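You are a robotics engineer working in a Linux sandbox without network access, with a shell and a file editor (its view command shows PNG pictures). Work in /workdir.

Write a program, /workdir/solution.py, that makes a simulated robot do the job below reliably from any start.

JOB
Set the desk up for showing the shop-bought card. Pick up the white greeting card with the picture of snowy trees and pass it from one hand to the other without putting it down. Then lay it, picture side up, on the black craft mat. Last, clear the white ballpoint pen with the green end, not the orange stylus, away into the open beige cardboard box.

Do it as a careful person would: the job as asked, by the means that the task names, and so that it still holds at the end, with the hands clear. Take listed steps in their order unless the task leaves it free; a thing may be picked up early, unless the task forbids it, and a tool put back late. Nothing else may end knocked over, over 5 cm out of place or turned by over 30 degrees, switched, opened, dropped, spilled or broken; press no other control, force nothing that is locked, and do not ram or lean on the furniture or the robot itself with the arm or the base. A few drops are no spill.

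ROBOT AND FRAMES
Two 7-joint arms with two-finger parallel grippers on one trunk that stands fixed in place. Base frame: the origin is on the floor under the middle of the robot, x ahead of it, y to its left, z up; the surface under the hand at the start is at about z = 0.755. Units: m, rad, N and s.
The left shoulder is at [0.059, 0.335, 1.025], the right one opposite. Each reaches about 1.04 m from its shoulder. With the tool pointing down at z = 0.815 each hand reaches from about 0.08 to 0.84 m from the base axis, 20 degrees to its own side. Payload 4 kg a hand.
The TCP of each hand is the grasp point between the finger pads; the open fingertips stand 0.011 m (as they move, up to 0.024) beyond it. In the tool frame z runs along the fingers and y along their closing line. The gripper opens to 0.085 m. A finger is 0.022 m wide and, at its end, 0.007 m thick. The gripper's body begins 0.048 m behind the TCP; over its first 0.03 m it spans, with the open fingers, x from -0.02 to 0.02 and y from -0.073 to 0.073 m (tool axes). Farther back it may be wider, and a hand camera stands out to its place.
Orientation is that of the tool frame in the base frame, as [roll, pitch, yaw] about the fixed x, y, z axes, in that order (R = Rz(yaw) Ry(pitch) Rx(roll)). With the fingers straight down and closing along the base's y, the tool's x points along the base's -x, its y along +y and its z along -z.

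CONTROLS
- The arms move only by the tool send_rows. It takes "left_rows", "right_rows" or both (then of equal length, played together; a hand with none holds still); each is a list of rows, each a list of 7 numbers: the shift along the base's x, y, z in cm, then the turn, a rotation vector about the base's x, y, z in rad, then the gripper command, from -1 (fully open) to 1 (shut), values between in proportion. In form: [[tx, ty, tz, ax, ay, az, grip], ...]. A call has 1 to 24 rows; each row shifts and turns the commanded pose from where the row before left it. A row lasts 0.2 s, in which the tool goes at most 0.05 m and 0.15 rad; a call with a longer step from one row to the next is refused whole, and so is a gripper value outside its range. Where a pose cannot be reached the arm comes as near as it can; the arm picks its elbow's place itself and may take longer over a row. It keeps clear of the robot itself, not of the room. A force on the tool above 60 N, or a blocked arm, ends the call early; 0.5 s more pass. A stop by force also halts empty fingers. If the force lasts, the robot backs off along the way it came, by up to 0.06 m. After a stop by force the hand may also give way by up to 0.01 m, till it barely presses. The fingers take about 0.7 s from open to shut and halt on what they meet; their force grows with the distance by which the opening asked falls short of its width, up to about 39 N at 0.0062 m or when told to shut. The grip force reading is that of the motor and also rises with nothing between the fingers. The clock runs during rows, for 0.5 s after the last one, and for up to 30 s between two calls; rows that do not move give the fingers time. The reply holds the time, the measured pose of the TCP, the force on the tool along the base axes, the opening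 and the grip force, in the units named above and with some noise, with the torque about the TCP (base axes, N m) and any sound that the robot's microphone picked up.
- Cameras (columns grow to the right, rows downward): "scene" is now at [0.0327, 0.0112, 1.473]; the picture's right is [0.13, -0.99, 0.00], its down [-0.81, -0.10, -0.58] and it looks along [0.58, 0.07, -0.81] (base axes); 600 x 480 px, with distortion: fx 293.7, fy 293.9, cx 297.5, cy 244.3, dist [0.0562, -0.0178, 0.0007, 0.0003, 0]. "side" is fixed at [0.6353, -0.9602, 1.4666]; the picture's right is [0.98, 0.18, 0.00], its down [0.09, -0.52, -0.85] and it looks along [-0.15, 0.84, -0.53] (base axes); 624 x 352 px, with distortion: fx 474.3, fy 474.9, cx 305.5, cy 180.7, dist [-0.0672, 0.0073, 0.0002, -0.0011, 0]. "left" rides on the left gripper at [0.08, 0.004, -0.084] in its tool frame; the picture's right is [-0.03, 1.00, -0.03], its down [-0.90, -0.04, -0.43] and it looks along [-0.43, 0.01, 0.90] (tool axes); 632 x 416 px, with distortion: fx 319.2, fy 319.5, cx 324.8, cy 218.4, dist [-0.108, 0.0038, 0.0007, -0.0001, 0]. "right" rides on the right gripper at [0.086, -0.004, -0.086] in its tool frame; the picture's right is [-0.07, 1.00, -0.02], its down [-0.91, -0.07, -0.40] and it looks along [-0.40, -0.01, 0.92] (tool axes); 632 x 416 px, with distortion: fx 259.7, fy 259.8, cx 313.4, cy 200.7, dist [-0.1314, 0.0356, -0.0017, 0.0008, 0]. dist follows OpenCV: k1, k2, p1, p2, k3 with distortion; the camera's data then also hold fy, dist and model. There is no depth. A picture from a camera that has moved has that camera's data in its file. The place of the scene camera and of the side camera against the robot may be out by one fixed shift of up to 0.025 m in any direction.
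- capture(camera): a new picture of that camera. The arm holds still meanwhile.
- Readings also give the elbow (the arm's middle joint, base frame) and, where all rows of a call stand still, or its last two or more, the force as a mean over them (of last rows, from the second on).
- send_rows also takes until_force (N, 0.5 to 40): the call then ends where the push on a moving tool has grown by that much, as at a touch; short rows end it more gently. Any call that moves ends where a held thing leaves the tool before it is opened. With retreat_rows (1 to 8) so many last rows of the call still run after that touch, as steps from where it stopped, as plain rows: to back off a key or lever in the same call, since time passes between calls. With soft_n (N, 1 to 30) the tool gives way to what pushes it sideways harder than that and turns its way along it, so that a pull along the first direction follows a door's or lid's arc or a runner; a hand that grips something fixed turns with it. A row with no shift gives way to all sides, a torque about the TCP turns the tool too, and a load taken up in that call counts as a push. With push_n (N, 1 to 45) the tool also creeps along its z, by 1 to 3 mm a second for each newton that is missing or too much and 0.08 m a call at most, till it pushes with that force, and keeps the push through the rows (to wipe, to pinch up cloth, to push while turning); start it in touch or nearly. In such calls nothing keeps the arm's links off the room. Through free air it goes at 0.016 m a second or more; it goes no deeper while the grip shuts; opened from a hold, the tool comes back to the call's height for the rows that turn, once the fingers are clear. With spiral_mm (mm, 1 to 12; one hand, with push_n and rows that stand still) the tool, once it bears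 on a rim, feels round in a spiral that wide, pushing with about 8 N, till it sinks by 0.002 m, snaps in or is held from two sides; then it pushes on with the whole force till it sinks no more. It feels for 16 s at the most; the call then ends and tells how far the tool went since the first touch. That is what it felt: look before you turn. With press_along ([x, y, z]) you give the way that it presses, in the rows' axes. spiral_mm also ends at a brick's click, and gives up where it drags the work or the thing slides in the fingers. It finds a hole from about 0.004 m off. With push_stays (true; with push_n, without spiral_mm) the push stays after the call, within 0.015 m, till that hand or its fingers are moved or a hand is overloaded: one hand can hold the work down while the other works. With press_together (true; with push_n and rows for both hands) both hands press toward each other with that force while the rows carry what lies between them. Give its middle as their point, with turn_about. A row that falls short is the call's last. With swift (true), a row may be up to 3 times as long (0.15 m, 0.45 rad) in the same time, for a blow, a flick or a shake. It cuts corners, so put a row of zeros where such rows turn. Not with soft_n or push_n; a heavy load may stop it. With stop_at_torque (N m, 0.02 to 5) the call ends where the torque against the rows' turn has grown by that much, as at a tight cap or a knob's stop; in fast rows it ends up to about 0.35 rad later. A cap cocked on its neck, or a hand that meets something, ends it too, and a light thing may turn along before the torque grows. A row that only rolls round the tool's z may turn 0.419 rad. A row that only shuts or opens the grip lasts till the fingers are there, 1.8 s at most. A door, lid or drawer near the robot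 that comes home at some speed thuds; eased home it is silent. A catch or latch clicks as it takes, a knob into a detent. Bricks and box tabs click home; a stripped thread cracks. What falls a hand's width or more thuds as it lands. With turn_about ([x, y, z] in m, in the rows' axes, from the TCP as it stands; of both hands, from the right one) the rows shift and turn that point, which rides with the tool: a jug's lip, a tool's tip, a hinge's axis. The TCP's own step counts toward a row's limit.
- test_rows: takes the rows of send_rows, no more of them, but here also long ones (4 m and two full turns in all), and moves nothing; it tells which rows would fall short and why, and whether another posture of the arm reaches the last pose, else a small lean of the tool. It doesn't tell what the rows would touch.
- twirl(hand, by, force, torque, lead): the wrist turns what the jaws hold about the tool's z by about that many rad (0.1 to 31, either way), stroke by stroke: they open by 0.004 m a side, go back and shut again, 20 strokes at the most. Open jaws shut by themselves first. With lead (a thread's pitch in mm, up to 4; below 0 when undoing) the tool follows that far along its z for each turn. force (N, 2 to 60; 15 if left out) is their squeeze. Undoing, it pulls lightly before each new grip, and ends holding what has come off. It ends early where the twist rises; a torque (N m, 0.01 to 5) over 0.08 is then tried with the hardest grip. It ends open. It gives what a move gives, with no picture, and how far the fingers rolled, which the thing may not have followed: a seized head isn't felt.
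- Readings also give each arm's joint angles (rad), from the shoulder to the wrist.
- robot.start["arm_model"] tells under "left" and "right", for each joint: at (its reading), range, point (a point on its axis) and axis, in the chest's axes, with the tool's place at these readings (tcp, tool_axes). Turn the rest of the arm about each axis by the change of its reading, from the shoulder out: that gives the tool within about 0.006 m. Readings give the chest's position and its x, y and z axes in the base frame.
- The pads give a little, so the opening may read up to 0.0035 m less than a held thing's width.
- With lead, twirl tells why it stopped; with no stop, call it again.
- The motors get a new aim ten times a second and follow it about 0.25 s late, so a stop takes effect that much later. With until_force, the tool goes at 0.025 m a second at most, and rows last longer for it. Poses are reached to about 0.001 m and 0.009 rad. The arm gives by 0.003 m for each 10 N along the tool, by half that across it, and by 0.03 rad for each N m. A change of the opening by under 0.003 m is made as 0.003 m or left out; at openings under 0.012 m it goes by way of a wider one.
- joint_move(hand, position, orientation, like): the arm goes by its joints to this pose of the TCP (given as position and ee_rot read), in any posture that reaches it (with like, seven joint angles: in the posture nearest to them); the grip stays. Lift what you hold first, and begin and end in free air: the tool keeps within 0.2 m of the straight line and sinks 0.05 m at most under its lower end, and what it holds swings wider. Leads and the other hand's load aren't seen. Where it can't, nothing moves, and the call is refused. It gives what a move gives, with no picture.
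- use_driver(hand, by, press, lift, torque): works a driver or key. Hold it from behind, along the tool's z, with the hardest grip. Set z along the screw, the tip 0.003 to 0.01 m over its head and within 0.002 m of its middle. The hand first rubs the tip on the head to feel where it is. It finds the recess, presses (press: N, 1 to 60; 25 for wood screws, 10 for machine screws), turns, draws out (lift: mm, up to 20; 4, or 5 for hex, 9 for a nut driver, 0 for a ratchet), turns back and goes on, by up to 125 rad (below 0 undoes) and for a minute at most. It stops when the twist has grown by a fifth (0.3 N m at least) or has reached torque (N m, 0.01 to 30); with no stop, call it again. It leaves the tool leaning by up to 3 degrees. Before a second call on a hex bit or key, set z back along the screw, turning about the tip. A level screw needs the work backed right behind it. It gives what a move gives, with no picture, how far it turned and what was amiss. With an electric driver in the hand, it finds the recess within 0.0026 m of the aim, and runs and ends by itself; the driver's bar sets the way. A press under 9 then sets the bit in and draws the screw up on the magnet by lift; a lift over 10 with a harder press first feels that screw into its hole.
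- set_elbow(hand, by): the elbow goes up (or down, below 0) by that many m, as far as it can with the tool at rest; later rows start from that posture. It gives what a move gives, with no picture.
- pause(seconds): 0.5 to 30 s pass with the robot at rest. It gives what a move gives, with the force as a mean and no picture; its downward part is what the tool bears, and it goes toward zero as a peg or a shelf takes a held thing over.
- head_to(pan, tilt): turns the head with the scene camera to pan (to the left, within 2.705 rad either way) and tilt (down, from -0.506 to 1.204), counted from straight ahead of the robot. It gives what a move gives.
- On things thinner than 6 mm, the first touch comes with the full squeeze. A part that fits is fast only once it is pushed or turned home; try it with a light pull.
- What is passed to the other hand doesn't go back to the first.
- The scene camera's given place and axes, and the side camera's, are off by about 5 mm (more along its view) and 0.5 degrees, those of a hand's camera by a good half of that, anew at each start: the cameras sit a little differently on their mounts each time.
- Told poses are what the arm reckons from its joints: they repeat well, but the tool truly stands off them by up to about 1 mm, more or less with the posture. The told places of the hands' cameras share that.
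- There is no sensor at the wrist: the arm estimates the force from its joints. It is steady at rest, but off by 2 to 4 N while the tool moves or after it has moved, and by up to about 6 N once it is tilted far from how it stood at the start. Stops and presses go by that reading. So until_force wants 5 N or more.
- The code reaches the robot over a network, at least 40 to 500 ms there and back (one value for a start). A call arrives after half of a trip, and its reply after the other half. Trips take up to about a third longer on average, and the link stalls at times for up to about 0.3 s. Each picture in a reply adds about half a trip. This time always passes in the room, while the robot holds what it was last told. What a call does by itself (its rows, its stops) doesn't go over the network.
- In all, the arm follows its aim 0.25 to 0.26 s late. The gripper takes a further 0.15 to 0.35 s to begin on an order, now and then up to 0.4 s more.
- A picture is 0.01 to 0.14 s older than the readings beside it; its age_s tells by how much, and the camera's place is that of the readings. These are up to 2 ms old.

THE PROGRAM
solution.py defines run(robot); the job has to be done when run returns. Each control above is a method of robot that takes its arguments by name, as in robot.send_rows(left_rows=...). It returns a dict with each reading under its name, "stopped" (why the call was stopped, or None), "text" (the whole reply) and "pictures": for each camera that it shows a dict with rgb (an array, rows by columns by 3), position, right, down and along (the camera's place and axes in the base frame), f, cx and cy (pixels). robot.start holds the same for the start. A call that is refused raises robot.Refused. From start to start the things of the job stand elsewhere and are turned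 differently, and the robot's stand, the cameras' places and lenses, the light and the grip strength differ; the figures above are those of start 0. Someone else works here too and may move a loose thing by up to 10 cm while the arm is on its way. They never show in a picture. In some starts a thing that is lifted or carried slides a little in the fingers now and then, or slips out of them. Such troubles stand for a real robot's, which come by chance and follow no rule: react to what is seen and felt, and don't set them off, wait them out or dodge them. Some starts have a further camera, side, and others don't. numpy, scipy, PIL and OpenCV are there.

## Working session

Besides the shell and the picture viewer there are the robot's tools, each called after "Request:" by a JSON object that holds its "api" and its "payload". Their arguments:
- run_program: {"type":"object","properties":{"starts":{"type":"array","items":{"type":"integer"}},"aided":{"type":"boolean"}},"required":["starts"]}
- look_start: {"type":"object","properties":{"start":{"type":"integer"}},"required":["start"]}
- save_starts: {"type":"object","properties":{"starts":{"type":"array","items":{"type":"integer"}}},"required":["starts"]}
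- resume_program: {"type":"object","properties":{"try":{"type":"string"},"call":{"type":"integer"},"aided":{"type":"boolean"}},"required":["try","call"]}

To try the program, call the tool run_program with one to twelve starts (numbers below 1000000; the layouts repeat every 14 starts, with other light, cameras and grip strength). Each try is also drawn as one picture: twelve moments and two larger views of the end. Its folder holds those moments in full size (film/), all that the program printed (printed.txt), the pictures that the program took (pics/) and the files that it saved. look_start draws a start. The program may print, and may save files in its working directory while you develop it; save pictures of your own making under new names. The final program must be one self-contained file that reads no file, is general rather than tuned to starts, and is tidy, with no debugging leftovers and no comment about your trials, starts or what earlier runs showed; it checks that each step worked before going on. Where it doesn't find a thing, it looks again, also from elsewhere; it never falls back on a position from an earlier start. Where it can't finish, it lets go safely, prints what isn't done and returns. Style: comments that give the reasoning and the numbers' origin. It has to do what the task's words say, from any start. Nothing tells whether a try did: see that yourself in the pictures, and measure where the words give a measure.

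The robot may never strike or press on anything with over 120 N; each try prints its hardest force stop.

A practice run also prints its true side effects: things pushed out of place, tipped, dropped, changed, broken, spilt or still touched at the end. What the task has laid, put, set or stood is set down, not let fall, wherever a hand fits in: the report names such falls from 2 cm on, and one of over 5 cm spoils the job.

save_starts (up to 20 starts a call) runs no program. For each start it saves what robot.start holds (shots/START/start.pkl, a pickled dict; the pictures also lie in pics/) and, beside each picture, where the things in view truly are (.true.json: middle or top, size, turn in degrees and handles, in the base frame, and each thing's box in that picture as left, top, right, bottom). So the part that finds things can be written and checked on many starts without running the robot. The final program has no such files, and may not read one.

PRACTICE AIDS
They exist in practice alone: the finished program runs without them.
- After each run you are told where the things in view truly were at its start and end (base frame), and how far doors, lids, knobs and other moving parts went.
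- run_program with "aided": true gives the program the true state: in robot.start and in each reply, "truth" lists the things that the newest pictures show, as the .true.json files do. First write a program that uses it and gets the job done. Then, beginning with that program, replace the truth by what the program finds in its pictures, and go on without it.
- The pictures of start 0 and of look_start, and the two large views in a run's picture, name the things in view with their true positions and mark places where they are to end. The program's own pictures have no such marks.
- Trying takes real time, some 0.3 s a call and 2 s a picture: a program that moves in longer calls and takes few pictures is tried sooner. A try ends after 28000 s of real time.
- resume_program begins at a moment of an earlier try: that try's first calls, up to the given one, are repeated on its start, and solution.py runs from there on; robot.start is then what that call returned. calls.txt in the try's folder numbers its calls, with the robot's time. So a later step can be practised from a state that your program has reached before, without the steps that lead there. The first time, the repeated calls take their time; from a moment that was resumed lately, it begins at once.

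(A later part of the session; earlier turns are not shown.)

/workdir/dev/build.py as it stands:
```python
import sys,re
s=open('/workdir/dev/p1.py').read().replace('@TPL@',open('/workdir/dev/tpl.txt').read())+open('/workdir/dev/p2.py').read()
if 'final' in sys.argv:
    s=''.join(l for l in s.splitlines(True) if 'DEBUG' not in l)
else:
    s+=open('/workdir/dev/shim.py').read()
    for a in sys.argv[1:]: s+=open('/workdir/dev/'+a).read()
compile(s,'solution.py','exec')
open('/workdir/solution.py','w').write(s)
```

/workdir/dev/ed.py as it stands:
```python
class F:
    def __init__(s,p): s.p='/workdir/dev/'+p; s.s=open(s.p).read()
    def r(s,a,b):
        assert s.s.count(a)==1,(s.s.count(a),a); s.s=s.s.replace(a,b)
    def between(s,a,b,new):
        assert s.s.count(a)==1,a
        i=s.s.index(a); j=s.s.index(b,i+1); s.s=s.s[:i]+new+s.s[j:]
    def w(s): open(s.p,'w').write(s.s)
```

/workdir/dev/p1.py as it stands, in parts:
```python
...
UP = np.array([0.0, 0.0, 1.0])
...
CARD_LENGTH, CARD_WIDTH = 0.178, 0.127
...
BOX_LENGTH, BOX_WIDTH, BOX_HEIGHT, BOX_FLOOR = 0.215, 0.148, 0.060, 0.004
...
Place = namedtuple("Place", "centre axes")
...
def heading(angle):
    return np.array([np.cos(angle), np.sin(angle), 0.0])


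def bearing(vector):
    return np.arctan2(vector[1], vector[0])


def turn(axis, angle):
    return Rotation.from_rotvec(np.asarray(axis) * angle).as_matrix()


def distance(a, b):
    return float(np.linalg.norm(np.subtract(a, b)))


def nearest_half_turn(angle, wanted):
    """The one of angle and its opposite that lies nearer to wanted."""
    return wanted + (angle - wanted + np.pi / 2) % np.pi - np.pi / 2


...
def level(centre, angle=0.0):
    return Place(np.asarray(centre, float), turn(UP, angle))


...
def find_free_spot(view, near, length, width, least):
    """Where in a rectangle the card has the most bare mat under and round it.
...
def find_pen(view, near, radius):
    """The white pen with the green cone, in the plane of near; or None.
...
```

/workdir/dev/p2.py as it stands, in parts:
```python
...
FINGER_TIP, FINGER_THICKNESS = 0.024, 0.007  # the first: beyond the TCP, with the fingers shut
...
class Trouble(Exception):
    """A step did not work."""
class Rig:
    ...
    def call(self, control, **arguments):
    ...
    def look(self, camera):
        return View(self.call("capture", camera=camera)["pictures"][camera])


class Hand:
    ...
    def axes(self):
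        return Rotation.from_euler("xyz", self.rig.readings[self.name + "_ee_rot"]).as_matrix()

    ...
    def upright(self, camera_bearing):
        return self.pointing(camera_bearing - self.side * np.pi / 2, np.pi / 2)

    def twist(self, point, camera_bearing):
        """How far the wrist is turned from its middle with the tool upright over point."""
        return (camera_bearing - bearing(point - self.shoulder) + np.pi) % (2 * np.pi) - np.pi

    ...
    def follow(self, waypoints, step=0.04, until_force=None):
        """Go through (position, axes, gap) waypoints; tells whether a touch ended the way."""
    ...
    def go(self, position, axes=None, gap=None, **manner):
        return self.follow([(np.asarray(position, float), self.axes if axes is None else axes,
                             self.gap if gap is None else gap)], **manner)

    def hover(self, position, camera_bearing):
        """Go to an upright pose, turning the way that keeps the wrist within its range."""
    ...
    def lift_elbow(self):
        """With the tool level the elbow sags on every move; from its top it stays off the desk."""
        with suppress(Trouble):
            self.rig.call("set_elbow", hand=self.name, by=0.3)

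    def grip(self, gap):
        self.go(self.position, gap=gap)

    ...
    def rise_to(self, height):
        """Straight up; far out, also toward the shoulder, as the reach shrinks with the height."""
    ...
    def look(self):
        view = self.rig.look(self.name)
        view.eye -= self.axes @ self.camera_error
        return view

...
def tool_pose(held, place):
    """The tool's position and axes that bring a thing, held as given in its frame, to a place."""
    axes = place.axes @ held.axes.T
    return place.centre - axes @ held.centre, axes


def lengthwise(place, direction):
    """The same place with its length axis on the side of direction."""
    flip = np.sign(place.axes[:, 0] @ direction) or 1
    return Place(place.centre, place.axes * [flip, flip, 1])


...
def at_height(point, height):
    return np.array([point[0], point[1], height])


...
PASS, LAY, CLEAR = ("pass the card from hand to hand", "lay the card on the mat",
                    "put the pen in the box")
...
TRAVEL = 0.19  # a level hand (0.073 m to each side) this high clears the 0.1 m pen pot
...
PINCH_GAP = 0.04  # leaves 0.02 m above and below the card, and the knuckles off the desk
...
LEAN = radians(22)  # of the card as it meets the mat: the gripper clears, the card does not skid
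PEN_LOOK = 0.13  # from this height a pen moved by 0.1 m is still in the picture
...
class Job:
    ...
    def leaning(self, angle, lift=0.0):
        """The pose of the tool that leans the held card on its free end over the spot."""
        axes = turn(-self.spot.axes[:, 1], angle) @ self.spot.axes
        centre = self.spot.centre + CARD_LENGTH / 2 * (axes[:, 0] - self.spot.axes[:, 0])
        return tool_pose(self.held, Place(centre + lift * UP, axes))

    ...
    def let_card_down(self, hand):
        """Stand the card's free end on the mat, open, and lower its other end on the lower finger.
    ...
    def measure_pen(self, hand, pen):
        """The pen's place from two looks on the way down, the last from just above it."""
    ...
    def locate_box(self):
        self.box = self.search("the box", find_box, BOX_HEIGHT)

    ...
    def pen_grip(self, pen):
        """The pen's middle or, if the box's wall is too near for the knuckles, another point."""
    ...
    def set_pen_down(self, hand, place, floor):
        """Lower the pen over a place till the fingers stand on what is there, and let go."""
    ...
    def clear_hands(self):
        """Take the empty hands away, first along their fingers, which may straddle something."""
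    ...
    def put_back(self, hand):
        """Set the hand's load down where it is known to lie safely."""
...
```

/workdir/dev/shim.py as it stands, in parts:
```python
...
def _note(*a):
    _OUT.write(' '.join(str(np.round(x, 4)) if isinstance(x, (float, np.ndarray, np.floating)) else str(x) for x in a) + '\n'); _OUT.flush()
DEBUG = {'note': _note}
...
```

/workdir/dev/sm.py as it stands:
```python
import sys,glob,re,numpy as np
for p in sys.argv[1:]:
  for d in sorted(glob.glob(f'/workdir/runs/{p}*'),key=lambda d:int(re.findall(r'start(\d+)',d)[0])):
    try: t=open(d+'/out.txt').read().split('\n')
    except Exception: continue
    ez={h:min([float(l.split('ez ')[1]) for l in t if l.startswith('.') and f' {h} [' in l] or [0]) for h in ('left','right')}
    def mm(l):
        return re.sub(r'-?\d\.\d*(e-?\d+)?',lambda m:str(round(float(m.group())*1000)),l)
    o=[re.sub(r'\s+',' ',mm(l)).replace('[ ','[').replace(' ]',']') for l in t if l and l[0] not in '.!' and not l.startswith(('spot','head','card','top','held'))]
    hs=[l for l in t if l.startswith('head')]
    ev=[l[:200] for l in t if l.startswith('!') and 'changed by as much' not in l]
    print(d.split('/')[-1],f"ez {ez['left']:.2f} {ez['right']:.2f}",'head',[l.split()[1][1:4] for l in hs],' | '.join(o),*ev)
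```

```bash
cd /workdir/dev && grep -h "^spot" ../runs/00[4-8]*/out.txt | sed 's/.*\] \[/[/' | sort | head -4; cat > e7.py <<'E'
from ed import F
f=F('p2.py')
f.between('    def measure_pen(self, hand, pen):','    def locate_box(','''    def measure_pen(self, hand, pen):
        """The pen's place from two looks on the way down, which have to agree."""
        def seen():
            found = find_pen(hand.look(), pen, 0.2)
            DEBUG['note']('pen', found and found.centre, sorted(x[0] for x in DEBUG['pens'])[-1:])
            if not found:
                raise Trouble("the pen did not show from close by")
            return found

        # From the cone's side the camera can watch the cone while the pen is carried, but the
        # wrist turns only 175 degrees each way, of which the elbow's swing may take 35.
        camera = bearing(pen.axes[:, 0])
        if abs(hand.twist(pen.centre, camera)) > radians(140):
            camera += np.pi
        hand.hover(pen.centre + PEN_LOOK * UP + self.ahead(camera, 0.03), camera)
        pen = seen()
        camera = nearest_half_turn(bearing(pen.axes[:, 0]), camera)
        foot = pen.centre + self.ahead(camera, 0.02)
        hand.go(foot + PEN_LOOK * UP, hand.upright(camera), 0.05)  # wide enough to see between
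        if hand.go(at_height(foot, self.desk + OVER_RIM), step=0.005, until_force=7):
            raise Trouble("something is in the way to the pen")
        last = seen()
        if distance(last.centre, pen.centre) > 0.012:
            raise Trouble("the pen has moved")
        return last

''')
f.r('''    def withdraw(self, hand):
''','''    def ahead(self, camera_bearing, length):
        """A shift for an upright hand, whose camera sees little beyond its own foot."""
        return (length + (0, 0.015, -0.01)[self.setbacks % 3]) * heading(camera_bearing)

    def withdraw(self, hand):
''')
f.r('''        # The camera sees little beyond its own foot, so it goes over the box's far end.
        ahead = (0.045, 0.065, 0.025)[self.setbacks % 3]
''','')
f.r("ahead * heading(camera), camera)","self.ahead(camera, 0.045), camera)")
f.r("hand.go(self.pen_grip(pen) + 0.06 * UP, axes, PEN_GAP, step=0.01)","hand.go(at_height(self.pen_grip(pen), self.desk + OVER_RIM), axes, PEN_GAP, step=0.01)")
f.r("hand.go(at_height(position, self.desk + BOX_HEIGHT + 0.045), axes)","hand.go(at_height(position, self.desk + OVER_RIM + 0.01), axes)")
f.r('''PEN_GAP = 0.028''','''OVER_RIM = BOX_HEIGHT + FINGER_TIP + 0.008  # upright fingers this high clear the box
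PEN_GAP = 0.028''')
# survey state
f.r('''        if not self.mat:
            self.desk = self.feel''','''        if not self.spot:
            self.desk = self.feel''')
f.r('''        if not self.spot:
            return self.survey''','''        if not self.mat:
            return self.survey''')
f.between("        # 0.06 m all round take in","        after = watcher.look()",'''        # 0.06 m all round take in the head camera's error and the rim wanted round the card.
        # At a later attempt the best there is will do, even if a corner comes to lie on a tag.
        spot = find_free_spot(before, self.spot, CARD_LENGTH + 0.12, CARD_WIDTH + 0.12,
                              0.8 if self.setbacks else 0.93)
        DEBUG['note']('spot', spot and spot.centre, DEBUG['spot'])
        if not spot:
            self.mat = None
            raise Trouble("the bare part of the mat is no longer there")
        self.spot = spot
        self.bring_card(hand)
''')
f.r('''            self.spot = None
            raise Trouble("the mat has moved")''','''            self.mat = None
            raise Trouble("the mat has moved")''')
f.r('''    def lay_card(self):
''','''    def bring_card(self, hand):
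        hand.follow([(*self.leaning(LEAN, lift), 0) for lift in (0.09, 0.02)], step=0.025)

    def lay_card(self):
''')
f.r('''        elif LAY in self.to_do:
            self.let_card_down(hand)''','''        elif LAY in self.to_do:
            self.bring_card(hand)
            self.let_card_down(hand)''')
f.r('''        giver.grip(PINCH_GAP)
        self.to_do.remove(PASS)
''','''        self.to_do.remove(PASS)
        giver.grip(PINCH_GAP)
''')
f.r('''        card = lengthwise(card, heading(radians(55)))
''','''        if card.centre[2] < self.desk + 0.07:  # the lower knuckle would meet the desk
            raise Trouble("the card lies too low for a finger to get under it")
        card = lengthwise(card, heading(radians(55)))
''')
f.w()
E
python3 e7.py
cat > inj.py <<'E'
# fault injection, chosen by the start's own right-hand pose
def _once(cls, name, wrap):
    orig = getattr(cls, name)
    def f(self, *a, **k):
        setattr(cls, name, orig); return wrap(self, orig, *a, **k)
    setattr(cls, name, f)
def _raw(job, hand, g, n=5):
    job.rig.call('send_rows', **{hand.name + '_rows': [[0, 0, 0, 0, 0, 0, g]] * n})
def _move_pen(to, ang):
    def w(self, orig):
        self.hands = (self.right,); orig(self); self.hands = self.left, self.right
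        h = self.right; h.rise_to(self.desk + .13); p = self.origin.centre + to
        h.hover(p + .13 * UP, nearest_half_turn(ang, bearing(h.axes[:, 0])))
        self.set_pen_down(h, level(p, ang), self.desk); self.pen_handled = False; _note('INJ pen moved', p)
    _once(Job, 'pick_pen', w)
def _drop_pen():
    def w(self, orig):
        h = self.holder; h.go(h.position + [0.005, -.02, .05]); _raw(self, h, .3); _raw(self, h, 1); _note('INJ drop'); raise Trouble('dropped')
    _once(Job, 'put_pen', w)
def _fake_moved():
    global stayed
    o = stayed; n = []
    def f(*a):
        n.append(a[3]); r = o(*a); return r and n.count(a[3]) > 1
    stayed = f
def _card_moved():
    o = Job.card_from_head; n = []
    def f(self, card):
        n.append(1); r = o(self, card)
        return Place(r.centre + [.05, 0, 0], r.axes) if len(n) == 3 else r
    Job.card_from_head = f
def _taker_miss():
    def w(self, orig, holder, view):
        c = orig(self, holder, view); return Place(c.centre + .05 * c.axes[:, 0], c.axes)
    _once(Job, 'see_held_card', w)
def _always(name):
    def f(self, *a): self.setbacks += 4; raise Trouble('injected')
    setattr(Job, name, f)
E
cat > iA.py <<'E'
_move_pen(np.array([0.0, -.11, 0]), radians(115)); _fake_moved(); _card_moved(); _taker_miss()
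E
python3 build.py inj.py iA.py
```

```text
[1.0, 1.0, 0.999, 0.988]
[1.0, 1.0, 0.999, 0.995]
[1.0, 1.0, 1.0, 0.988]
[1.0, 1.0, 1.0, 0.991]
```

Request:
{"api": "run_program", "payload": {"starts": [6,3], "aided": true}}

```text
start 6: the program ran to its end; ended at 406 s after 183 calls; force stops 0; side effects: none; picture: runs/011_start6/film.png
truly, at the start (base frame, m): craft mat middle [0.763, -0.026, 0.758], turned -96.0 degrees; ballpoint pen middle [0.535, -0.099, 0.761], turned -6.0 degrees; card box middle [0.464, 0.362, 0.787], turned -178.0 degrees; paper sheet middle [0.672, 0.24, 0.758], its own corners [[0.665, 0.369, 0.757], [0.552, 0.287, 0.757], [0.679, 0.112, 0.76], [0.792, 0.194, 0.76]], 100% lying open; paper sheet middle [0.675, 0.245, 0.759], its own corners [[0.666, 0.373, 0.757], [0.554, 0.288, 0.757], [0.685, 0.116, 0.76], [0.796, 0.201, 0.76]], 100% lying open
truly, at the end (base frame, m): craft mat middle [0.763, -0.026, 0.758], turned -96.0 degrees; ballpoint pen middle [0.468, 0.364, 0.765], turned 0.0 degrees; card box middle [0.464, 0.362, 0.787], turned -178.0 degrees; pen pot middle [0.64, -0.308, 0.809], turned -90.0 degrees; press cover plate middle [0.69, -0.711, 0.799], turned to 0.0 degrees (shut 0.0, open 108.0); press bed middle [0.693, -0.711, 0.791], slid to 0.0 (shut 0.0, open 0.25)
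truly, parts that move: cover of the winter card turns from 0 (shut) to 170 (open) degrees: -0 at the start, -0 to -0 on the way, -0 at the end; press cover plate turns from 0 (shut) to 108 (open) degrees: 0 at the start, 0 to 0 on the way, 0 at the end; press bed slides from 0 (shut) to 250 (open) mm: 0 at the start, 0 to 0 on the way, 0 at the end; press crank turns from 0 (shut) to 1800 (open) degrees: 0 at the start, 0 to 0 on the way, 0 at the end; roller bearings slides from 0 (shut) to 3 (open) mm: -0 at the start, -0 to -0 on the way, -0 at the end; press roller turns from 0 (shut) to 360 (open) degrees: -0 at the start, -0 to -0 on the way, -0 at the end; pen button slides from 0 (shut) to 4 (open) mm: -0 at the start, -0 to -0 on the way, -0 at the end
Setback: the card has moved.
Setback: the second hand missed the card.
Setback: the mat has moved.
Setback: the pen does not lie in the box.
The job is done.

start 3: the program ran to its end; ended at 384 s after 183 calls; force stops 0; side effects: none; picture: runs/011_start3/film.png
truly, at the start (base frame, m): winter card middle [0.658, -0.266, 0.849], turned -87.0 degrees; craft mat middle [0.765, 0.036, 0.753], turned -92.0 degrees; ballpoint pen middle [0.543, -0.052, 0.756], turned -2.0 degrees; card box middle [0.383, 0.373, 0.781], turned -68.0 degrees; paper sheet middle [0.657, 0.296, 0.753], its own corners [[0.641, 0.423, 0.752], [0.534, 0.334, 0.752], [0.672, 0.168, 0.755], [0.779, 0.258, 0.755]], 100% lying open; paper sheet middle [0.66, 0.3, 0.754], its own corners [[0.641, 0.428, 0.752], [0.536, 0.336, 0.752], [0.678, 0.173, 0.755], [0.783, 0.265, 0.755]], 100% lying open
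truly, at the end (base frame, m): winter card middle [0.697, 0.016, 0.755], turned -92.0 degrees; craft mat middle [0.765, 0.036, 0.753], turned -92.0 degrees; ballpoint pen middle [0.387, 0.374, 0.76], turned -69.0 degrees; card box middle [0.383, 0.373, 0.781], turned -68.0 degrees; press cover plate middle [0.739, -0.653, 0.794], turned to 0.0 degrees (shut 0.0, open 108.0); press bed middle [0.741, -0.652, 0.786], slid to 0.0 (shut 0.0, open 0.25); pen pot middle [0.661, -0.271, 0.8], turned -83.0 degrees; paper sheet middle [0.66, 0.3, 0.754], its own corners [[0.641, 0.427, 0.752], [0.536, 0.336, 0.752], [0.678, 0.173, 0.755], [0.783, 0.265, 0.755]], 100% lying open; paper sheet middle [0.657, 0.296, 0.753], its own corners [[0.641, 0.423, 0.752], [0.534, 0.334, 0.752], [0.672, 0.168, 0.755], [0.779, 0.258, 0.755]], 100% lying open
truly, parts that move: cover of the winter card turns from 0 (shut) to 170 (open) degrees: -0 at the start, -0 to -0 on the way, -0 at the end; press cover plate turns from 0 (shut) to 108 (open) degrees: 0 at the start, 0 to 0 on the way, 0 at the end; press bed slides from 0 (shut) to 250 (open) mm: 0 at the start, 0 to 0 on the way, 0 at the end; press crank turns from 0 (shut) to 1800 (open) degrees: 0 at the start, 0 to 0 on the way, 0 at the end; press roller turns from 0 (shut) to 360 (open) degrees: -0 at the start, -0 to -0 on the way, -0 at the end; roller bearings slides from 0 (shut) to 3 (open) mm: -0 at the start, -0 to -0 on the way, -0 at the end; pen button slides from 0 (shut) to 4 (open) mm: -0 at the start, -0 to -0 on the way, -0 at the end
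Setback: the card has moved.
Setback: the second hand missed the card.
Setback: the mat has moved.
Setback: the pen does not lie in the box.
The job is done.
```

```bash
cd /workdir/dev && python3 sm.py 011
```

```text
011_start3 ez 1.07 1.15 head ['.90', '.91', '.79', '.92', '.91', '.78'] SETBACK the card has moved | SETBACK the second hand missed the card | SETBACK the mat has moved | stayed [660 0 0] | laid [-1 -5 1] 1000 | pen [544 -56 756] [880] | pen [544 -57 756] [830] | INJ pen moved [544 -167 756] | pen [547 -165 756] [890] | pen [547 -166 756] [800] | box [386 375 812] 687 | pen in None [330] | SETBACK the pen does not lie in the box | pen [449 -10 756] [870] | pen [448 -10 756] [750] | box [386 376 812] 526 | MOVED [409 2 0] | box [384 375 812] 506 | stayed [415 2 0] | slid 2 88 | box [386 376 812] 620 | pen in [386 376 760] [860, 860]
011_start6 ez 0.99 1.17 head ['.91', '.91', '.79', '.91', '.91', '.79'] SETBACK the card has moved | SETBACK the second hand missed the card | SETBACK the mat has moved | stayed [605 0 0] | laid [0 -2 0] 1000 | pen [534 -106 762] [860] | pen [534 -106 762] [830] | INJ pen moved [534 -216 762] | pen [536 -216 762] [880] | pen [537 -217 762] [750] | box [467 365 817] 763 | pen in None [150, 190] | SETBACK the pen does not lie in the box | pen [436 -11 762] [860] | pen [436 -11 762] [780] | box [467 363 817] 605 | MOVED [510 -2 0] | box [467 363 817] 597 | stayed [509 -2 0] | slid 4 101 | box [469 365 817] 752 | pen in [471 362 766] [870, 870]
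```

```bash
cd /workdir/dev && grep -E "^\. .* left \[" ../runs/011_start6/out.txt | awk '{print $2,$4,$NF}' | sed -n 8,42p | tr '\n' ';'; echo;  grep -E "^\. .* left \[" ../runs/008_start202/out.txt | awk '{print $2,$4,$NF}' | sed -n 6,22p | tr '\n' ';'; echo; grep -E "^\. .* right \[" ../runs/008_start205/out.txt | awk '{print $2,$4,$NF}' | tr '\n' ';'
```

```text
48 look_at/pass_card 1.4139;50 pass_card/do 1.0351;51 pass_card/do 0.987;52 grip/pass_card 0.9861;55 grip/clear_hands 0.9861;56 back_off/clear_hands 1.0549;57 park/withdraw 1.4371;59 look_at/pass_card 1.411;61 pass_card/do 1.2392;62 pass_card/do 1.2317;63 grip/pass_card 1.231;66 lay_card/do 1.23;69 bring_card/lay_card 1.2049;74 rise_to/withdraw 1.275;75 park/withdraw 1.4361;78 lay_card/do 1.2241;81 bring_card/lay_card 1.204;83 let_card_down/lay_card 1.1799;84 let_card_down/lay_card 1.206;85 let_card_down/lay_card 1.227;86 let_card_down/lay_card 1.2261;87 let_card_down/lay_card 1.311;90 rise_to/withdraw 1.3159;91 park/withdraw 1.4369;140 hover/measure_box 1.4337;144 park/withdraw 1.4358;152 hover/measure_pen 1.3809;154 measure_pen/pick_pen 1.377;155 measure_pen/pick_pen 1.3618;157 pick_pen/do 1.352;158 touch_down/pick_pen 1.3311;159 touch_down/pick_pen 1.32;160 pick_pen/do 1.3211;161 grip/pick_pen 1.3211;162 rise_to/put_pen 1.3652;
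9 rise_to/withdraw 1.2719;10 park/withdraw 1.4371;28 look_at/pass_card 1.4159;30 pass_card/do 1.223;31 pass_card/do 1.214;32 grip/pass_card 1.2139;35 lay_card/do 1.211;38 lay_card/do 1.1931;40 let_card_down/lay_card 1.1789;41 let_card_down/lay_card 1.2049;42 let_card_down/lay_card 1.2269;43 let_card_down/lay_card 1.2271;44 let_card_down/lay_card 1.3181;47 rise_to/withdraw 1.3228;48 park/withdraw 1.4371;54 hover/measure_pen 1.2469;56 measure_pen/pick_pen 1.28;
2 park/withdraw 1.437;3 search/survey 1.437;11 search/pick_card 1.437;13 look_at/measure_card 1.3491;15 look_at/measure_card 1.2158;18 lift_elbow/pick_card 1.2959;19 pick_card/do 1.135;20 lift_elbow/pick_card 1.2109;21 pick_card/do 1.1291;23 pick_card/do 1.119;25 grip/pick_card 1.1201;26 rise_to/pass_card 1.1999;27 pass_card/do 1.2269;33 grip/pass_card 1.2263;34 back_off/pass_card 1.24;36 look_at/lay_card 1.318;45 look_at/check_card 1.328;49 park/withdraw 1.4369;50 search/locate_box 1.4369;52 search/pick_pen 1.4369;54 search/pick_pen 1.4369;56 search/pick_pen 1.4369;71 approach_box/put_pen 1.4369;85 clear_hands/do 1.4369;
```

```bash
cd /workdir/dev && cat > e8.py <<'E'
from ed import F
f=F('p2.py')
f.r('''        """With the tool level the elbow sags on every move; from its top it stays off the desk."""
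        with suppress(Trouble):
            self.rig.call("set_elbow", hand=self.name, by=0.3)
''','''        """With the tool level the elbow sags on every move; kept high, it stays off the desk."""
        if self.rig.readings[self.name + "_elbow"][2] < self.shoulder[2] + 0.2:
            with suppress(Trouble):
                self.rig.call("set_elbow", hand=self.name, by=0.3)
''')
f.r('''        taker.go(position, axes, step=0.012)
''','''        taker.lift_elbow()
        taker.go(position, axes, step=0.012)
''')
f.r('''        hand.go(*tool_pose(self.held, Place(aside, self.spot.axes)), step=0.03)
''','''        hand.go(*tool_pose(self.held, Place(aside, self.spot.axes)), step=0.03)
        hand.lift_elbow()
''')
f.r('''            self.set_pen_down(hand, level(relay.centre, np.pi / 2), self.desk)
''','''            self.set_pen_down(hand, level(relay.centre, np.pi / 2), self.desk)
            self.pen_handled = False
''')
f.w()
E
python3 e8.py
cat > iB.py <<'E'
_run2 = run
def run(robot):
    k = [t for t in robot.start['truth'] if t['name'] == 'craft mat'][0]['centre'][1]
    if abs(k + .026) < .002: _always('pass_card')
    elif abs(k - .036) < .002: _always('lay_card')
    else: _drop_pen()
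    _run2(robot)
E
python3 build.py inj.py iB.py
```

```text
(no output)
```

Request:
{"api": "run_program", "payload": {"starts": [6,3,9,12], "aided": true}}

```text
start 6: the program ran to its end; ended at 87 s after 36 calls; force stops 0; side effects: none; picture: runs/012_start6/film.png
truly, at the start (base frame, m): craft mat middle [0.763, -0.026, 0.758], turned -96.0 degrees; ballpoint pen middle [0.535, -0.099, 0.761], turned -6.0 degrees; card box middle [0.464, 0.362, 0.787], turned -178.0 degrees; paper sheet middle [0.672, 0.24, 0.758], its own corners [[0.665, 0.369, 0.757], [0.552, 0.287, 0.757], [0.679, 0.112, 0.76], [0.792, 0.194, 0.76]], 100% lying open; paper sheet middle [0.675, 0.245, 0.759], its own corners [[0.666, 0.373, 0.757], [0.554, 0.288, 0.757], [0.685, 0.116, 0.76], [0.796, 0.201, 0.76]], 100% lying open
truly, at the end (base frame, m): craft mat middle [0.763, -0.026, 0.758], turned -96.0 degrees; ballpoint pen middle [0.535, -0.099, 0.761], turned -6.0 degrees; card box middle [0.464, 0.362, 0.787], turned -178.0 degrees; cover of the winter card middle [0.642, -0.309, 0.862], turned to -0.0 degrees (shut 0.0, open 170.0); pen pot middle [0.64, -0.308, 0.809], turned -90.0 degrees; press cover plate middle [0.69, -0.711, 0.799], turned to 0.0 degrees (shut 0.0, open 108.0); press bed middle [0.693, -0.711, 0.791], slid to 0.0 (shut 0.0, open 0.25)
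truly, parts that move: cover of the winter card turns from 0 (shut) to 170 (open) degrees: -0 at the start, -0 to -0 on the way, -0 at the end; press cover plate turns from 0 (shut) to 108 (open) degrees: 0 at the start, 0 to 0 on the way, 0 at the end; press bed slides from 0 (shut) to 250 (open) mm: 0 at the start, 0 to 0 on the way, 0 at the end; press crank turns from 0 (shut) to 1800 (open) degrees: 0 at the start, 0 to 0 on the way, 0 at the end; roller bearings slides from 0 (shut) to 3 (open) mm: -0 at the start, -0 to -0 on the way, -0 at the end; press roller turns from 0 (shut) to 360 (open) degrees: -0 at the start, -0 to -0 on the way, -0 at the end
Setback: injected.
Setback: injected.
Not done: pass the card from hand to hand; lay the card on the mat; put the pen in the box.

start 3: the program ran to its end; ended at 118 s after 51 calls; force stops 0; side effects: none; picture: runs/012_start3/film.png
truly, at the start (base frame, m): winter card middle [0.658, -0.266, 0.849], turned -87.0 degrees; craft mat middle [0.765, 0.036, 0.753], turned -92.0 degrees; ballpoint pen middle [0.543, -0.052, 0.756], turned -2.0 degrees; card box middle [0.383, 0.373, 0.781], turned -68.0 degrees; paper sheet middle [0.657, 0.296, 0.753], its own corners [[0.641, 0.423, 0.752], [0.534, 0.334, 0.752], [0.672, 0.168, 0.755], [0.779, 0.258, 0.755]], 100% lying open; paper sheet middle [0.66, 0.3, 0.754], its own corners [[0.641, 0.428, 0.752], [0.536, 0.336, 0.752], [0.678, 0.173, 0.755], [0.783, 0.265, 0.755]], 100% lying open
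truly, at the end (base frame, m): winter card middle [0.717, 0.005, 0.756], turned -93.0 degrees; craft mat middle [0.765, 0.036, 0.753], turned -92.0 degrees; ballpoint pen middle [0.543, -0.052, 0.756], turned -2.0 degrees; card box middle [0.383, 0.373, 0.781], turned -68.0 degrees; press cover plate middle [0.739, -0.653, 0.794], turned to 0.0 degrees (shut 0.0, open 108.0); press bed middle [0.741, -0.652, 0.786], slid to 0.0 (shut 0.0, open 0.25); pen pot middle [0.661, -0.271, 0.8], turned -83.0 degrees; paper sheet middle [0.66, 0.3, 0.754], its own corners [[0.641, 0.428, 0.752], [0.536, 0.336, 0.752], [0.678, 0.173, 0.755], [0.783, 0.265, 0.755]], 100% lying open; paper sheet middle [0.657, 0.296, 0.753], its own corners [[0.641, 0.423, 0.752], [0.534, 0.334, 0.752], [0.672, 0.168, 0.755], [0.779, 0.258, 0.755]], 100% lying open
truly, parts that move: cover of the winter card turns from 0 (shut) to 170 (open) degrees: -0 at the start, -0 to -0 on the way, -0 at the end; press cover plate turns from 0 (shut) to 108 (open) degrees: 0 at the start, 0 to 0 on the way, 0 at the end; press bed slides from 0 (shut) to 250 (open) mm: 0 at the start, 0 to 0 on the way, 0 at the end; press crank turns from 0 (shut) to 1800 (open) degrees: 0 at the start, 0 to 0 on the way, 0 at the end; press roller turns from 0 (shut) to 360 (open) degrees: -0 at the start, -0 to -0 on the way, -0 at the end
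Setback: injected.
Setback: injected.
Not done: lay the card on the mat; put the pen in the box.

start 9: the program ran to its end; ended at 263 s after 112 calls; force stops 0; side effects: none; picture: runs/012_start9/film.png
truly, at the start (base frame, m): craft mat middle [0.823, 0.237, 0.757], turned -83.0 degrees; ballpoint pen middle [0.618, 0.114, 0.76], turned 7.0 degrees; card box middle [0.422, 0.178, 0.786], turned -7.0 degrees; cover of the winter card middle [0.766, -0.074, 0.848], turned to -0.0 degrees (shut 0.0, open 170.0); pen pot middle [0.766, -0.074, 0.801], turned -73.0 degrees
truly, at the end (base frame, m): winter card middle [0.759, 0.209, 0.759], turned -83.0 degrees; craft mat middle [0.824, 0.237, 0.757], turned -83.0 degrees; ballpoint pen middle [0.425, 0.182, 0.764], turned -7.0 degrees; card box middle [0.422, 0.178, 0.786], turned -7.0 degrees; paper sheet middle [0.674, 0.476, 0.757], its own corners [[0.638, 0.599, 0.756], [0.547, 0.493, 0.756], [0.71, 0.352, 0.759], [0.802, 0.458, 0.759]], 100% lying open; paper sheet middle [0.677, 0.48, 0.758], its own corners [[0.638, 0.603, 0.756], [0.549, 0.495, 0.756], [0.715, 0.358, 0.759], [0.804, 0.465, 0.759]], 100% lying open
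truly, parts that move: cover of the winter card turns from 0 (shut) to 170 (open) degrees: -0 at the start, -0 to -0 on the way, -0 at the end; press crank turns from 0 (shut) to 1800 (open) degrees: 0 at the start, 0 to 0 on the way, 0 at the end; press cover plate turns from 0 (shut) to 108 (open) degrees: 0 at the start, 0 to 0 on the way, 0 at the end; press bed slides from 0 (shut) to 250 (open) mm: 0 at the start, 0 to 0 on the way, 0 at the end; press roller turns from 0 (shut) to 360 (open) degrees: -0 at the start, -0 to -0 on the way, -0 at the end; pen button slides from 0 (shut) to 4 (open) mm: -0 at the start, -0 to -0 on the way, -0 at the end
Setback: dropped.
Setback: the pen does not lie in the box.
The job is done.

start 12: the program ran to its end; ended at 227 s after 110 calls; force stops 0; side effects: none; picture: runs/012_start12/film.png
truly, at the start (base frame, m): winter card middle [0.702, -0.197, 0.852], turned -69.0 degrees; craft mat middle [0.803, 0.1, 0.755], turned -89.0 degrees; ballpoint pen middle [0.587, -0.003, 0.758], turned 1.0 degrees; card box middle [0.434, 0.066, 0.784], turned 152.0 degrees; cover of the winter card middle [0.702, -0.197, 0.852], turned to -0.0 degrees (shut 0.0, open 170.0); pen pot middle [0.699, -0.193, 0.802], turned -70.0 degrees; gift tag middle [0.783, -0.077, 0.762], turned -122.0 degrees
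truly, at the end (base frame, m): craft mat middle [0.803, 0.1, 0.755], turned -89.0 degrees; ballpoint pen middle [0.428, -0.032, 0.762], turned -29.0 degrees; card box middle [0.423, -0.03, 0.784], turned 152.0 degrees; paper sheet middle [0.68, 0.357, 0.755], its own corners [[0.653, 0.483, 0.754], [0.554, 0.384, 0.754], [0.706, 0.231, 0.757], [0.805, 0.33, 0.757]], 100% lying open; paper sheet middle [0.677, 0.352, 0.755], its own corners [[0.653, 0.479, 0.753], [0.552, 0.382, 0.753], [0.701, 0.226, 0.756], [0.802, 0.322, 0.756]], 100% lying open
truly, parts that move: cover of the winter card turns from 0 (shut) to 170 (open) degrees: -0 at the start, -0 to -0 on the way, -0 at the end; press crank turns from 0 (shut) to 1800 (open) degrees: 0 at the start, 0 to 0 on the way, 0 at the end; press cover plate turns from 0 (shut) to 108 (open) degrees: 0 at the start, 0 to 0 on the way, 0 at the end; press bed slides from 0 (shut) to 250 (open) mm: 0 at the start, 0 to 0 on the way, 0 at the end; press roller turns from 0 (shut) to 360 (open) degrees: -0 at the start, -0 to -0 on the way, -0 at the end; pen button slides from 0 (shut) to 4 (open) mm: -0 at the start, -0 to -0 on the way, -0 at the end
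Setback: dropped.
Setback: the pen does not lie in the box.
The job is done.
```

```bash
cd /workdir/dev && python3 sm.py 012
```

```text
012_start3 ez 1.19 1.11 head ['.90', '.90', '.79'] SETBACK injected | SETBACK injected
012_start6 ez 1.24 1.11 head ['.91', '.91', '.79'] SETBACK injected | SETBACK injected
012_start9 ez 1.18 1.13 head ['.91', '.91', '.82'] stayed [593 0 0] | laid [1 -3 1] 1000 | pen [619 110 760] [860] | pen [619 109 760] [810] | INJ drop | SETBACK dropped | box [423 179 816] 726 | pen in [627 91 764] [810, 810] | SETBACK the pen does not lie in the box | pen [628 89 760] [870] | pen [628 89 760] [820] | box [424 181 816] 667 | stayed [381 0 0] | slid 2 132 | box [423 179 816] 752 | pen in [425 179 764] [910, 910]
012_start12 ez 1.19 1.10 head ['.89', '.89', '.79'] stayed [605 0 0] | laid [-3 -8 3] 1000 | pen [590 -10 758] [860] | pen [589 -10 758] [830] | INJ drop | SETBACK dropped | box [420 -31 813] 748 | pen in [591 -28 762] [840, 840] | SETBACK the pen does not lie in the box | pen [599 -31 758] [880] | pen [599 -31 758] [850] | box [427 -33 813] 651 | stayed [259 0 -2] | slid 6 147 | box [427 -33 813] 746 | pen in [426 -38 762] [920, 920]
```

```bash
cd /workdir/dev && cat > iC.py <<'E'
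def _turn_card(deltas):
    orig = Job.pass_card; deltas = list(deltas)
    def f(self):
        _note('INJ lb', round(np.degrees(bearing(self.origin.axes[:, 0]))))
        if not deltas: return orig(self)
        self.right.rise_to(self.desk + TRAVEL)
        self.origin = Place(self.origin.centre, turn(UP, radians(deltas.pop(0))) @ self.origin.axes)
        self.put_back(self.right); self.clear_hands()
    Job.pass_card = f
_run2 = run
def run(robot):
    k = [t for t in robot.start['truth'] if t['name'] == 'craft mat'][0]['centre'][1]
    for y, d in ((.237, [34]), (.1, [25, 25]), (.027, [-25, -25]), (-.026, [30, 30])):
        if abs(k - y) < .0015: _turn_card(d)
    _run2(robot)
E
python3 build.py inj.py iC.py
```

```text
(no output)
```

Request:
{"api": "run_program", "payload": {"starts": [9,12,7,6], "aided": true}}

```text
start 9: the program ran to its end; ended at 203 s after 85 calls; force stops 0; side effects: none; picture: runs/013_start9/film.png
truly, at the start (base frame, m): craft mat middle [0.823, 0.237, 0.757], turned -83.0 degrees; ballpoint pen middle [0.618, 0.114, 0.76], turned 7.0 degrees; card box middle [0.422, 0.178, 0.786], turned -7.0 degrees; cover of the winter card middle [0.766, -0.074, 0.848], turned to -0.0 degrees (shut 0.0, open 170.0); pen pot middle [0.766, -0.074, 0.801], turned -73.0 degrees
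truly, at the end (base frame, m): craft mat middle [0.824, 0.237, 0.757], turned -83.0 degrees; ballpoint pen middle [0.426, 0.181, 0.764], turned -6.0 degrees; card box middle [0.422, 0.178, 0.786], turned -7.0 degrees; paper sheet middle [0.674, 0.476, 0.757], its own corners [[0.638, 0.599, 0.756], [0.547, 0.493, 0.756], [0.71, 0.352, 0.759], [0.802, 0.458, 0.759]], 100% lying open; paper sheet middle [0.677, 0.48, 0.758], its own corners [[0.638, 0.603, 0.756], [0.549, 0.495, 0.756], [0.715, 0.358, 0.759], [0.804, 0.465, 0.759]], 100% lying open
truly, parts that move: cover of the winter card turns from 0 (shut) to 170 (open) degrees: -0 at the start, -0 to -0 on the way, -0 at the end; press crank turns from 0 (shut) to 1800 (open) degrees: 0 at the start, 0 to 0 on the way, 0 at the end; press cover plate turns from 0 (shut) to 108 (open) degrees: 0 at the start, 0 to 0 on the way, 0 at the end; press bed slides from 0 (shut) to 250 (open) mm: 0 at the start, 0 to 0 on the way, 0 at the end; press roller turns from 0 (shut) to 360 (open) degrees: -0 at the start, -0 to -0 on the way, -0 at the end
Setback: the right hand fell short of [ 0.802 -0.153  0.946].
The job is done.

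start 12: the program ran to its end; ended at 281 s after 129 calls; force stops 0; side effects: none; picture: runs/013_start12/film.png
truly, at the start (base frame, m): winter card middle [0.702, -0.197, 0.852], turned -69.0 degrees; craft mat middle [0.803, 0.1, 0.755], turned -89.0 degrees; ballpoint pen middle [0.587, -0.003, 0.758], turned 1.0 degrees; card box middle [0.434, 0.066, 0.784], turned 152.0 degrees; cover of the winter card middle [0.702, -0.197, 0.852], turned to -0.0 degrees (shut 0.0, open 170.0); pen pot middle [0.699, -0.193, 0.802], turned -70.0 degrees; gift tag middle [0.783, -0.077, 0.762], turned -122.0 degrees
truly, at the end (base frame, m): winter card middle [0.707, -0.199, 0.852], turned -20.0 degrees; craft mat middle [0.803, 0.1, 0.755], turned -89.0 degrees; ballpoint pen middle [0.587, -0.003, 0.758], turned 1.0 degrees; card box middle [0.434, 0.066, 0.784], turned 152.0 degrees; paper sheet middle [0.68, 0.357, 0.755], its own corners [[0.653, 0.483, 0.754], [0.554, 0.384, 0.754], [0.706, 0.231, 0.757], [0.805, 0.33, 0.757]], 100% lying open; paper sheet middle [0.677, 0.352, 0.755], its own corners [[0.653, 0.479, 0.753], [0.552, 0.382, 0.753], [0.701, 0.226, 0.756], [0.802, 0.322, 0.756]], 100% lying open
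truly, parts that move: cover of the winter card turns from 0 (shut) to 170 (open) degrees: -0 at the start, -0 to -0 on the way, -0 at the end; press crank turns from 0 (shut) to 1800 (open) degrees: 0 at the start, 0 to 0 on the way, 0 at the end; press cover plate turns from 0 (shut) to 108 (open) degrees: 0 at the start, 0 to 0 on the way, 0 at the end; press bed slides from 0 (shut) to 250 (open) mm: 0 at the start, 0 to 0 on the way, 0 at the end; press roller turns from 0 (shut) to 360 (open) degrees: -0 at the start, -0 to -0 on the way, -0 at the end
Setback: the left hand fell short of [0.722 0.18  1.066].
Setback: the left hand fell short of [0.715 0.157 1.089].
Setback: the left hand fell short of [0.726 0.193 1.047].
Setback: the left hand fell short of [0.722 0.18  1.066].
Setback: the left hand fell short of [0.715 0.157 1.089].
Setback: the left hand fell short of [0.726 0.193 1.047].
Setback: the left hand fell short of [0.722 0.18  1.066].
Setback: the left hand fell short of [0.715 0.157 1.089].
Setback: the left hand fell short of [0.726 0.193 1.047].
Setback: the left hand fell short of [0.722 0.18  1.066].
Not done: pass the card from hand to hand; lay the card on the mat; put the pen in the box.

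start 7: the program ran to its end; ended at 120 s after 84 calls; force stops 0; side effects: none; picture: runs/013_start7/film.png
truly, at the start (base frame, m): winter card middle [0.676, -0.275, 0.865], turned 51.0 degrees; craft mat middle [0.8, 0.027, 0.762], turned -94.0 degrees; ballpoint pen middle [0.576, -0.056, 0.765], turned -4.0 degrees; card box middle [0.447, 0.134, 0.792], turned -168.0 degrees; paper sheet middle [0.698, 0.289, 0.762], its own corners [[0.685, 0.417, 0.761], [0.576, 0.331, 0.761], [0.71, 0.161, 0.764], [0.82, 0.248, 0.764]], 100% lying open; paper sheet middle [0.701, 0.294, 0.763], its own corners [[0.686, 0.421, 0.761], [0.578, 0.332, 0.761], [0.716, 0.166, 0.764], [0.824, 0.255, 0.764]], 100% lying open
truly, at the end (base frame, m): winter card middle [0.676, -0.276, 0.865], turned 26.0 degrees; craft mat middle [0.8, 0.027, 0.762], turned -94.0 degrees; ballpoint pen middle [0.576, -0.056, 0.765], turned -4.0 degrees; card box middle [0.447, 0.134, 0.792], turned -168.0 degrees; cover of the winter card middle [0.676, -0.276, 0.866], turned to -0.0 degrees (shut 0.0, open 170.0); pen pot middle [0.678, -0.27, 0.813], turned -95.0 degrees; gift tag middle [0.765, -0.148, 0.77], turned -127.0 degrees; gift tag middle [0.847, -0.125, 0.768], turned -134.0 degrees; press cover plate middle [0.757, -0.661, 0.803], turned to 0.0 degrees (shut 0.0, open 108.0); press bed middle [0.759, -0.66, 0.795], slid to 0.0 (shut 0.0, open 0.25); press crank middle [0.892, -0.544, 0.81], turned to 0.0 degrees (shut 0.0, open 1800.0); card panel middle [0.924, -0.452, 0.761], turned -104.0 degrees; paper sheet middle [0.701, 0.294, 0.763], its own corners [[0.686, 0.421, 0.761], [0.578, 0.332, 0.761], [0.716, 0.166, 0.764], [0.824, 0.255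, 0.764]], 100% lying open; paper sheet middle [0.698, 0.289, 0.762], its own corners [[0.685, 0.417, 0.761], [0.576, 0.331, 0.761], [0.71, 0.161, 0.764], [0.82, 0.248, 0.764]], 100% lying open
truly, parts that move: cover of the winter card turns from 0 (shut) to 170 (open) degrees: -0 at the start, -0 to -0 on the way, -0 at the end; press cover plate turns from 0 (shut) to 108 (open) degrees: 0 at the start, 0 to 0 on the way, 0 at the end; press bed slides from 0 (shut) to 250 (open) mm: 0 at the start, 0 to 0 on the way, 0 at the end; press crank turns from 0 (shut) to 1800 (open) degrees: 0 at the start, 0 to 0 on the way, 0 at the end; press roller turns from 0 (shut) to 360 (open) degrees: -0 at the start, -0 to -0 on the way, -0 at the end
Setback: the right hand fell short of [ 0.537 -0.308  0.951].
Setback: the right hand fell short of [ 0.536 -0.309  0.951].
Setback: the right hand fell short of [ 0.536 -0.31   0.951].
Setback: the right hand fell short of [ 0.534 -0.312  0.951].
Setback: the right hand fell short of [ 0.533 -0.312  0.951].
Setback: the right hand fell short of [ 0.532 -0.314  0.951].
Setback: the right hand fell short of [ 0.53  -0.315  0.951].
Setback: the right hand fell short of [ 0.528 -0.316  0.951].
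Setback: the right hand fell short of [ 0.525 -0.318  0.951].
Setback: the right hand fell short of [ 0.521 -0.32   0.951].
Not done: pass the card from hand to hand; lay the card on the mat; put the pen in the box.

start 6: the program ran to its end; ended at 378 s after 177 calls; force stops 0; side effects: winter card was dropped, not set down; picture: runs/013_start6/film.png
truly, at the start (base frame, m): craft mat middle [0.763, -0.026, 0.758], turned -96.0 degrees; ballpoint pen middle [0.535, -0.099, 0.761], turned -6.0 degrees; card box middle [0.464, 0.362, 0.787], turned -178.0 degrees; paper sheet middle [0.672, 0.24, 0.758], its own corners [[0.665, 0.369, 0.757], [0.552, 0.287, 0.757], [0.679, 0.112, 0.76], [0.792, 0.194, 0.76]], 100% lying open; paper sheet middle [0.675, 0.245, 0.759], its own corners [[0.666, 0.373, 0.757], [0.554, 0.288, 0.757], [0.685, 0.116, 0.76], [0.796, 0.201, 0.76]], 100% lying open
truly, at the end (base frame, m): craft mat middle [0.763, -0.026, 0.758], turned -96.0 degrees; ballpoint pen middle [0.532, -0.099, 0.762], turned -6.0 degrees; card box middle [0.464, 0.362, 0.787], turned -178.0 degrees; pen pot middle [0.64, -0.308, 0.809], turned -90.0 degrees; press cover plate middle [0.69, -0.711, 0.799], turned to 0.0 degrees (shut 0.0, open 108.0); press bed middle [0.693, -0.711, 0.791], slid to 0.0 (shut 0.0, open 0.25)
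truly, parts that move: cover of the winter card turns from 0 (shut) to 170 (open) degrees: -0 at the start, -0 to -0 on the way, -0 at the end; press cover plate turns from 0 (shut) to 108 (open) degrees: 0 at the start, 0 to 0 on the way, 0 at the end; press bed slides from 0 (shut) to 250 (open) mm: 0 at the start, 0 to 0 on the way, 0 at the end; press crank turns from 0 (shut) to 1800 (open) degrees: 0 at the start, 0 to 0 on the way, 0 at the end; roller bearings slides from 0 (shut) to 3 (open) mm: -0 at the start, -0 to -0 on the way, -0 at the end; press roller turns from 0 (shut) to 360 (open) degrees: -0 at the start, -0 to -0 on the way, -0 at the end
Setback: the card lies too low for a finger to get under it.
Setback: the card lies too low for a finger to get under it.
Setback: the card lies too low for a finger to get under it.
Setback: the card lies too low for a finger to get under it.
Setback: the card lies too low for a finger to get under it.
Setback: the card lies too low for a finger to get under it.
Setback: the card lies too low for a finger to get under it.
Setback: the card lies too low for a finger to get under it.
Setback: the card lies too low for a finger to get under it.
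Setback: the card lies too low for a finger to get under it.
Not done: pass the card from hand to hand; lay the card on the mat; put the pen in the box.
```

```bash
cd /workdir/dev && python3 sm.py 013
```

```text
013_start6 ez 1.24 0.95 head ['.91', '.91', '.78', '.91', '.91', '.74'] INJ lb 77 | INJ lb 106 | SETBACK the card lies too low for a finger to get under it | SETBACK the card lies too low for a finger to get under it | SETBACK the card lies too low for a finger to get under it | SETBACK the card lies too low for a finger to get under it | SETBACK the card lies too low for a finger to get under it | SETBACK the card lies too low for a finger to get under it | SETBACK the card lies too low for a finger to get under it | SETBACK the card lies too low for a finger to get under it | SETBACK the card lies too low for a finger to get under it | SETBACK the card lies too low for a finger to get under it
013_start7 ez 1.24 0.86 head ['.91', '.91', '.80'] INJ lb 51 | SETBACK the right hand fell short of [537 -308 951] | SETBACK the right hand fell short of [536 -309 951] | SETBACK the right hand fell short of [536 -310 951] | SETBACK the right hand fell short of [534 -312 951] | SETBACK the right hand fell short of [533 -312 951] | SETBACK the right hand fell short of [532 -314 951] | SETBACK the right hand fell short of [530 -315 951] | SETBACK the right hand fell short of [528 -316 951] | SETBACK the right hand fell short of [525 -318 951] | SETBACK the right hand fell short of [521 -320 951]
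013_start9 ez 1.17 0.99 head ['.91', '.91', '.82'] INJ lb 107 | SETBACK the right hand fell short of [802 -153 946] | INJ lb 141 | stayed [631 0 0] | laid [1 -4 0] 1000 | pen [619 110 760] [850] | pen [619 109 760] [800] | box [424 181 816] 617 | stayed [398 0 0] | slid 4 131 | box [423 179 816] 710 | pen in [425 178 764] [900, 900]
013_start12 ez 1.15 0.82 head ['.89', '.89', '.80', '.87', '.87', '.78', '.87', '.87', '.69'] INJ lb 111 | INJ lb 136 | INJ lb -19 | SETBACK the left hand fell short of [722 180 1066] | INJ lb -19 | SETBACK the left hand fell short of [715 157 1089] | INJ lb -19 | SETBACK the left hand fell short of [726 193 1047] | INJ lb -19 | SETBACK the left hand fell short of [722 180 1066] | INJ lb -19 | SETBACK the left hand fell short of [715 157 1089] | INJ lb -19 | SETBACK the left hand fell short of [726 193 1047] | INJ lb -19 | SETBACK the left hand fell short of [722 180 1066] | INJ lb -19 | SETBACK the left hand fell short of [715 157 1089] | INJ lb -19 | SETBACK the left hand fell short of [726 193 1047] | INJ lb -19 | SETBACK the left hand fell short of [722 180 1066]
```

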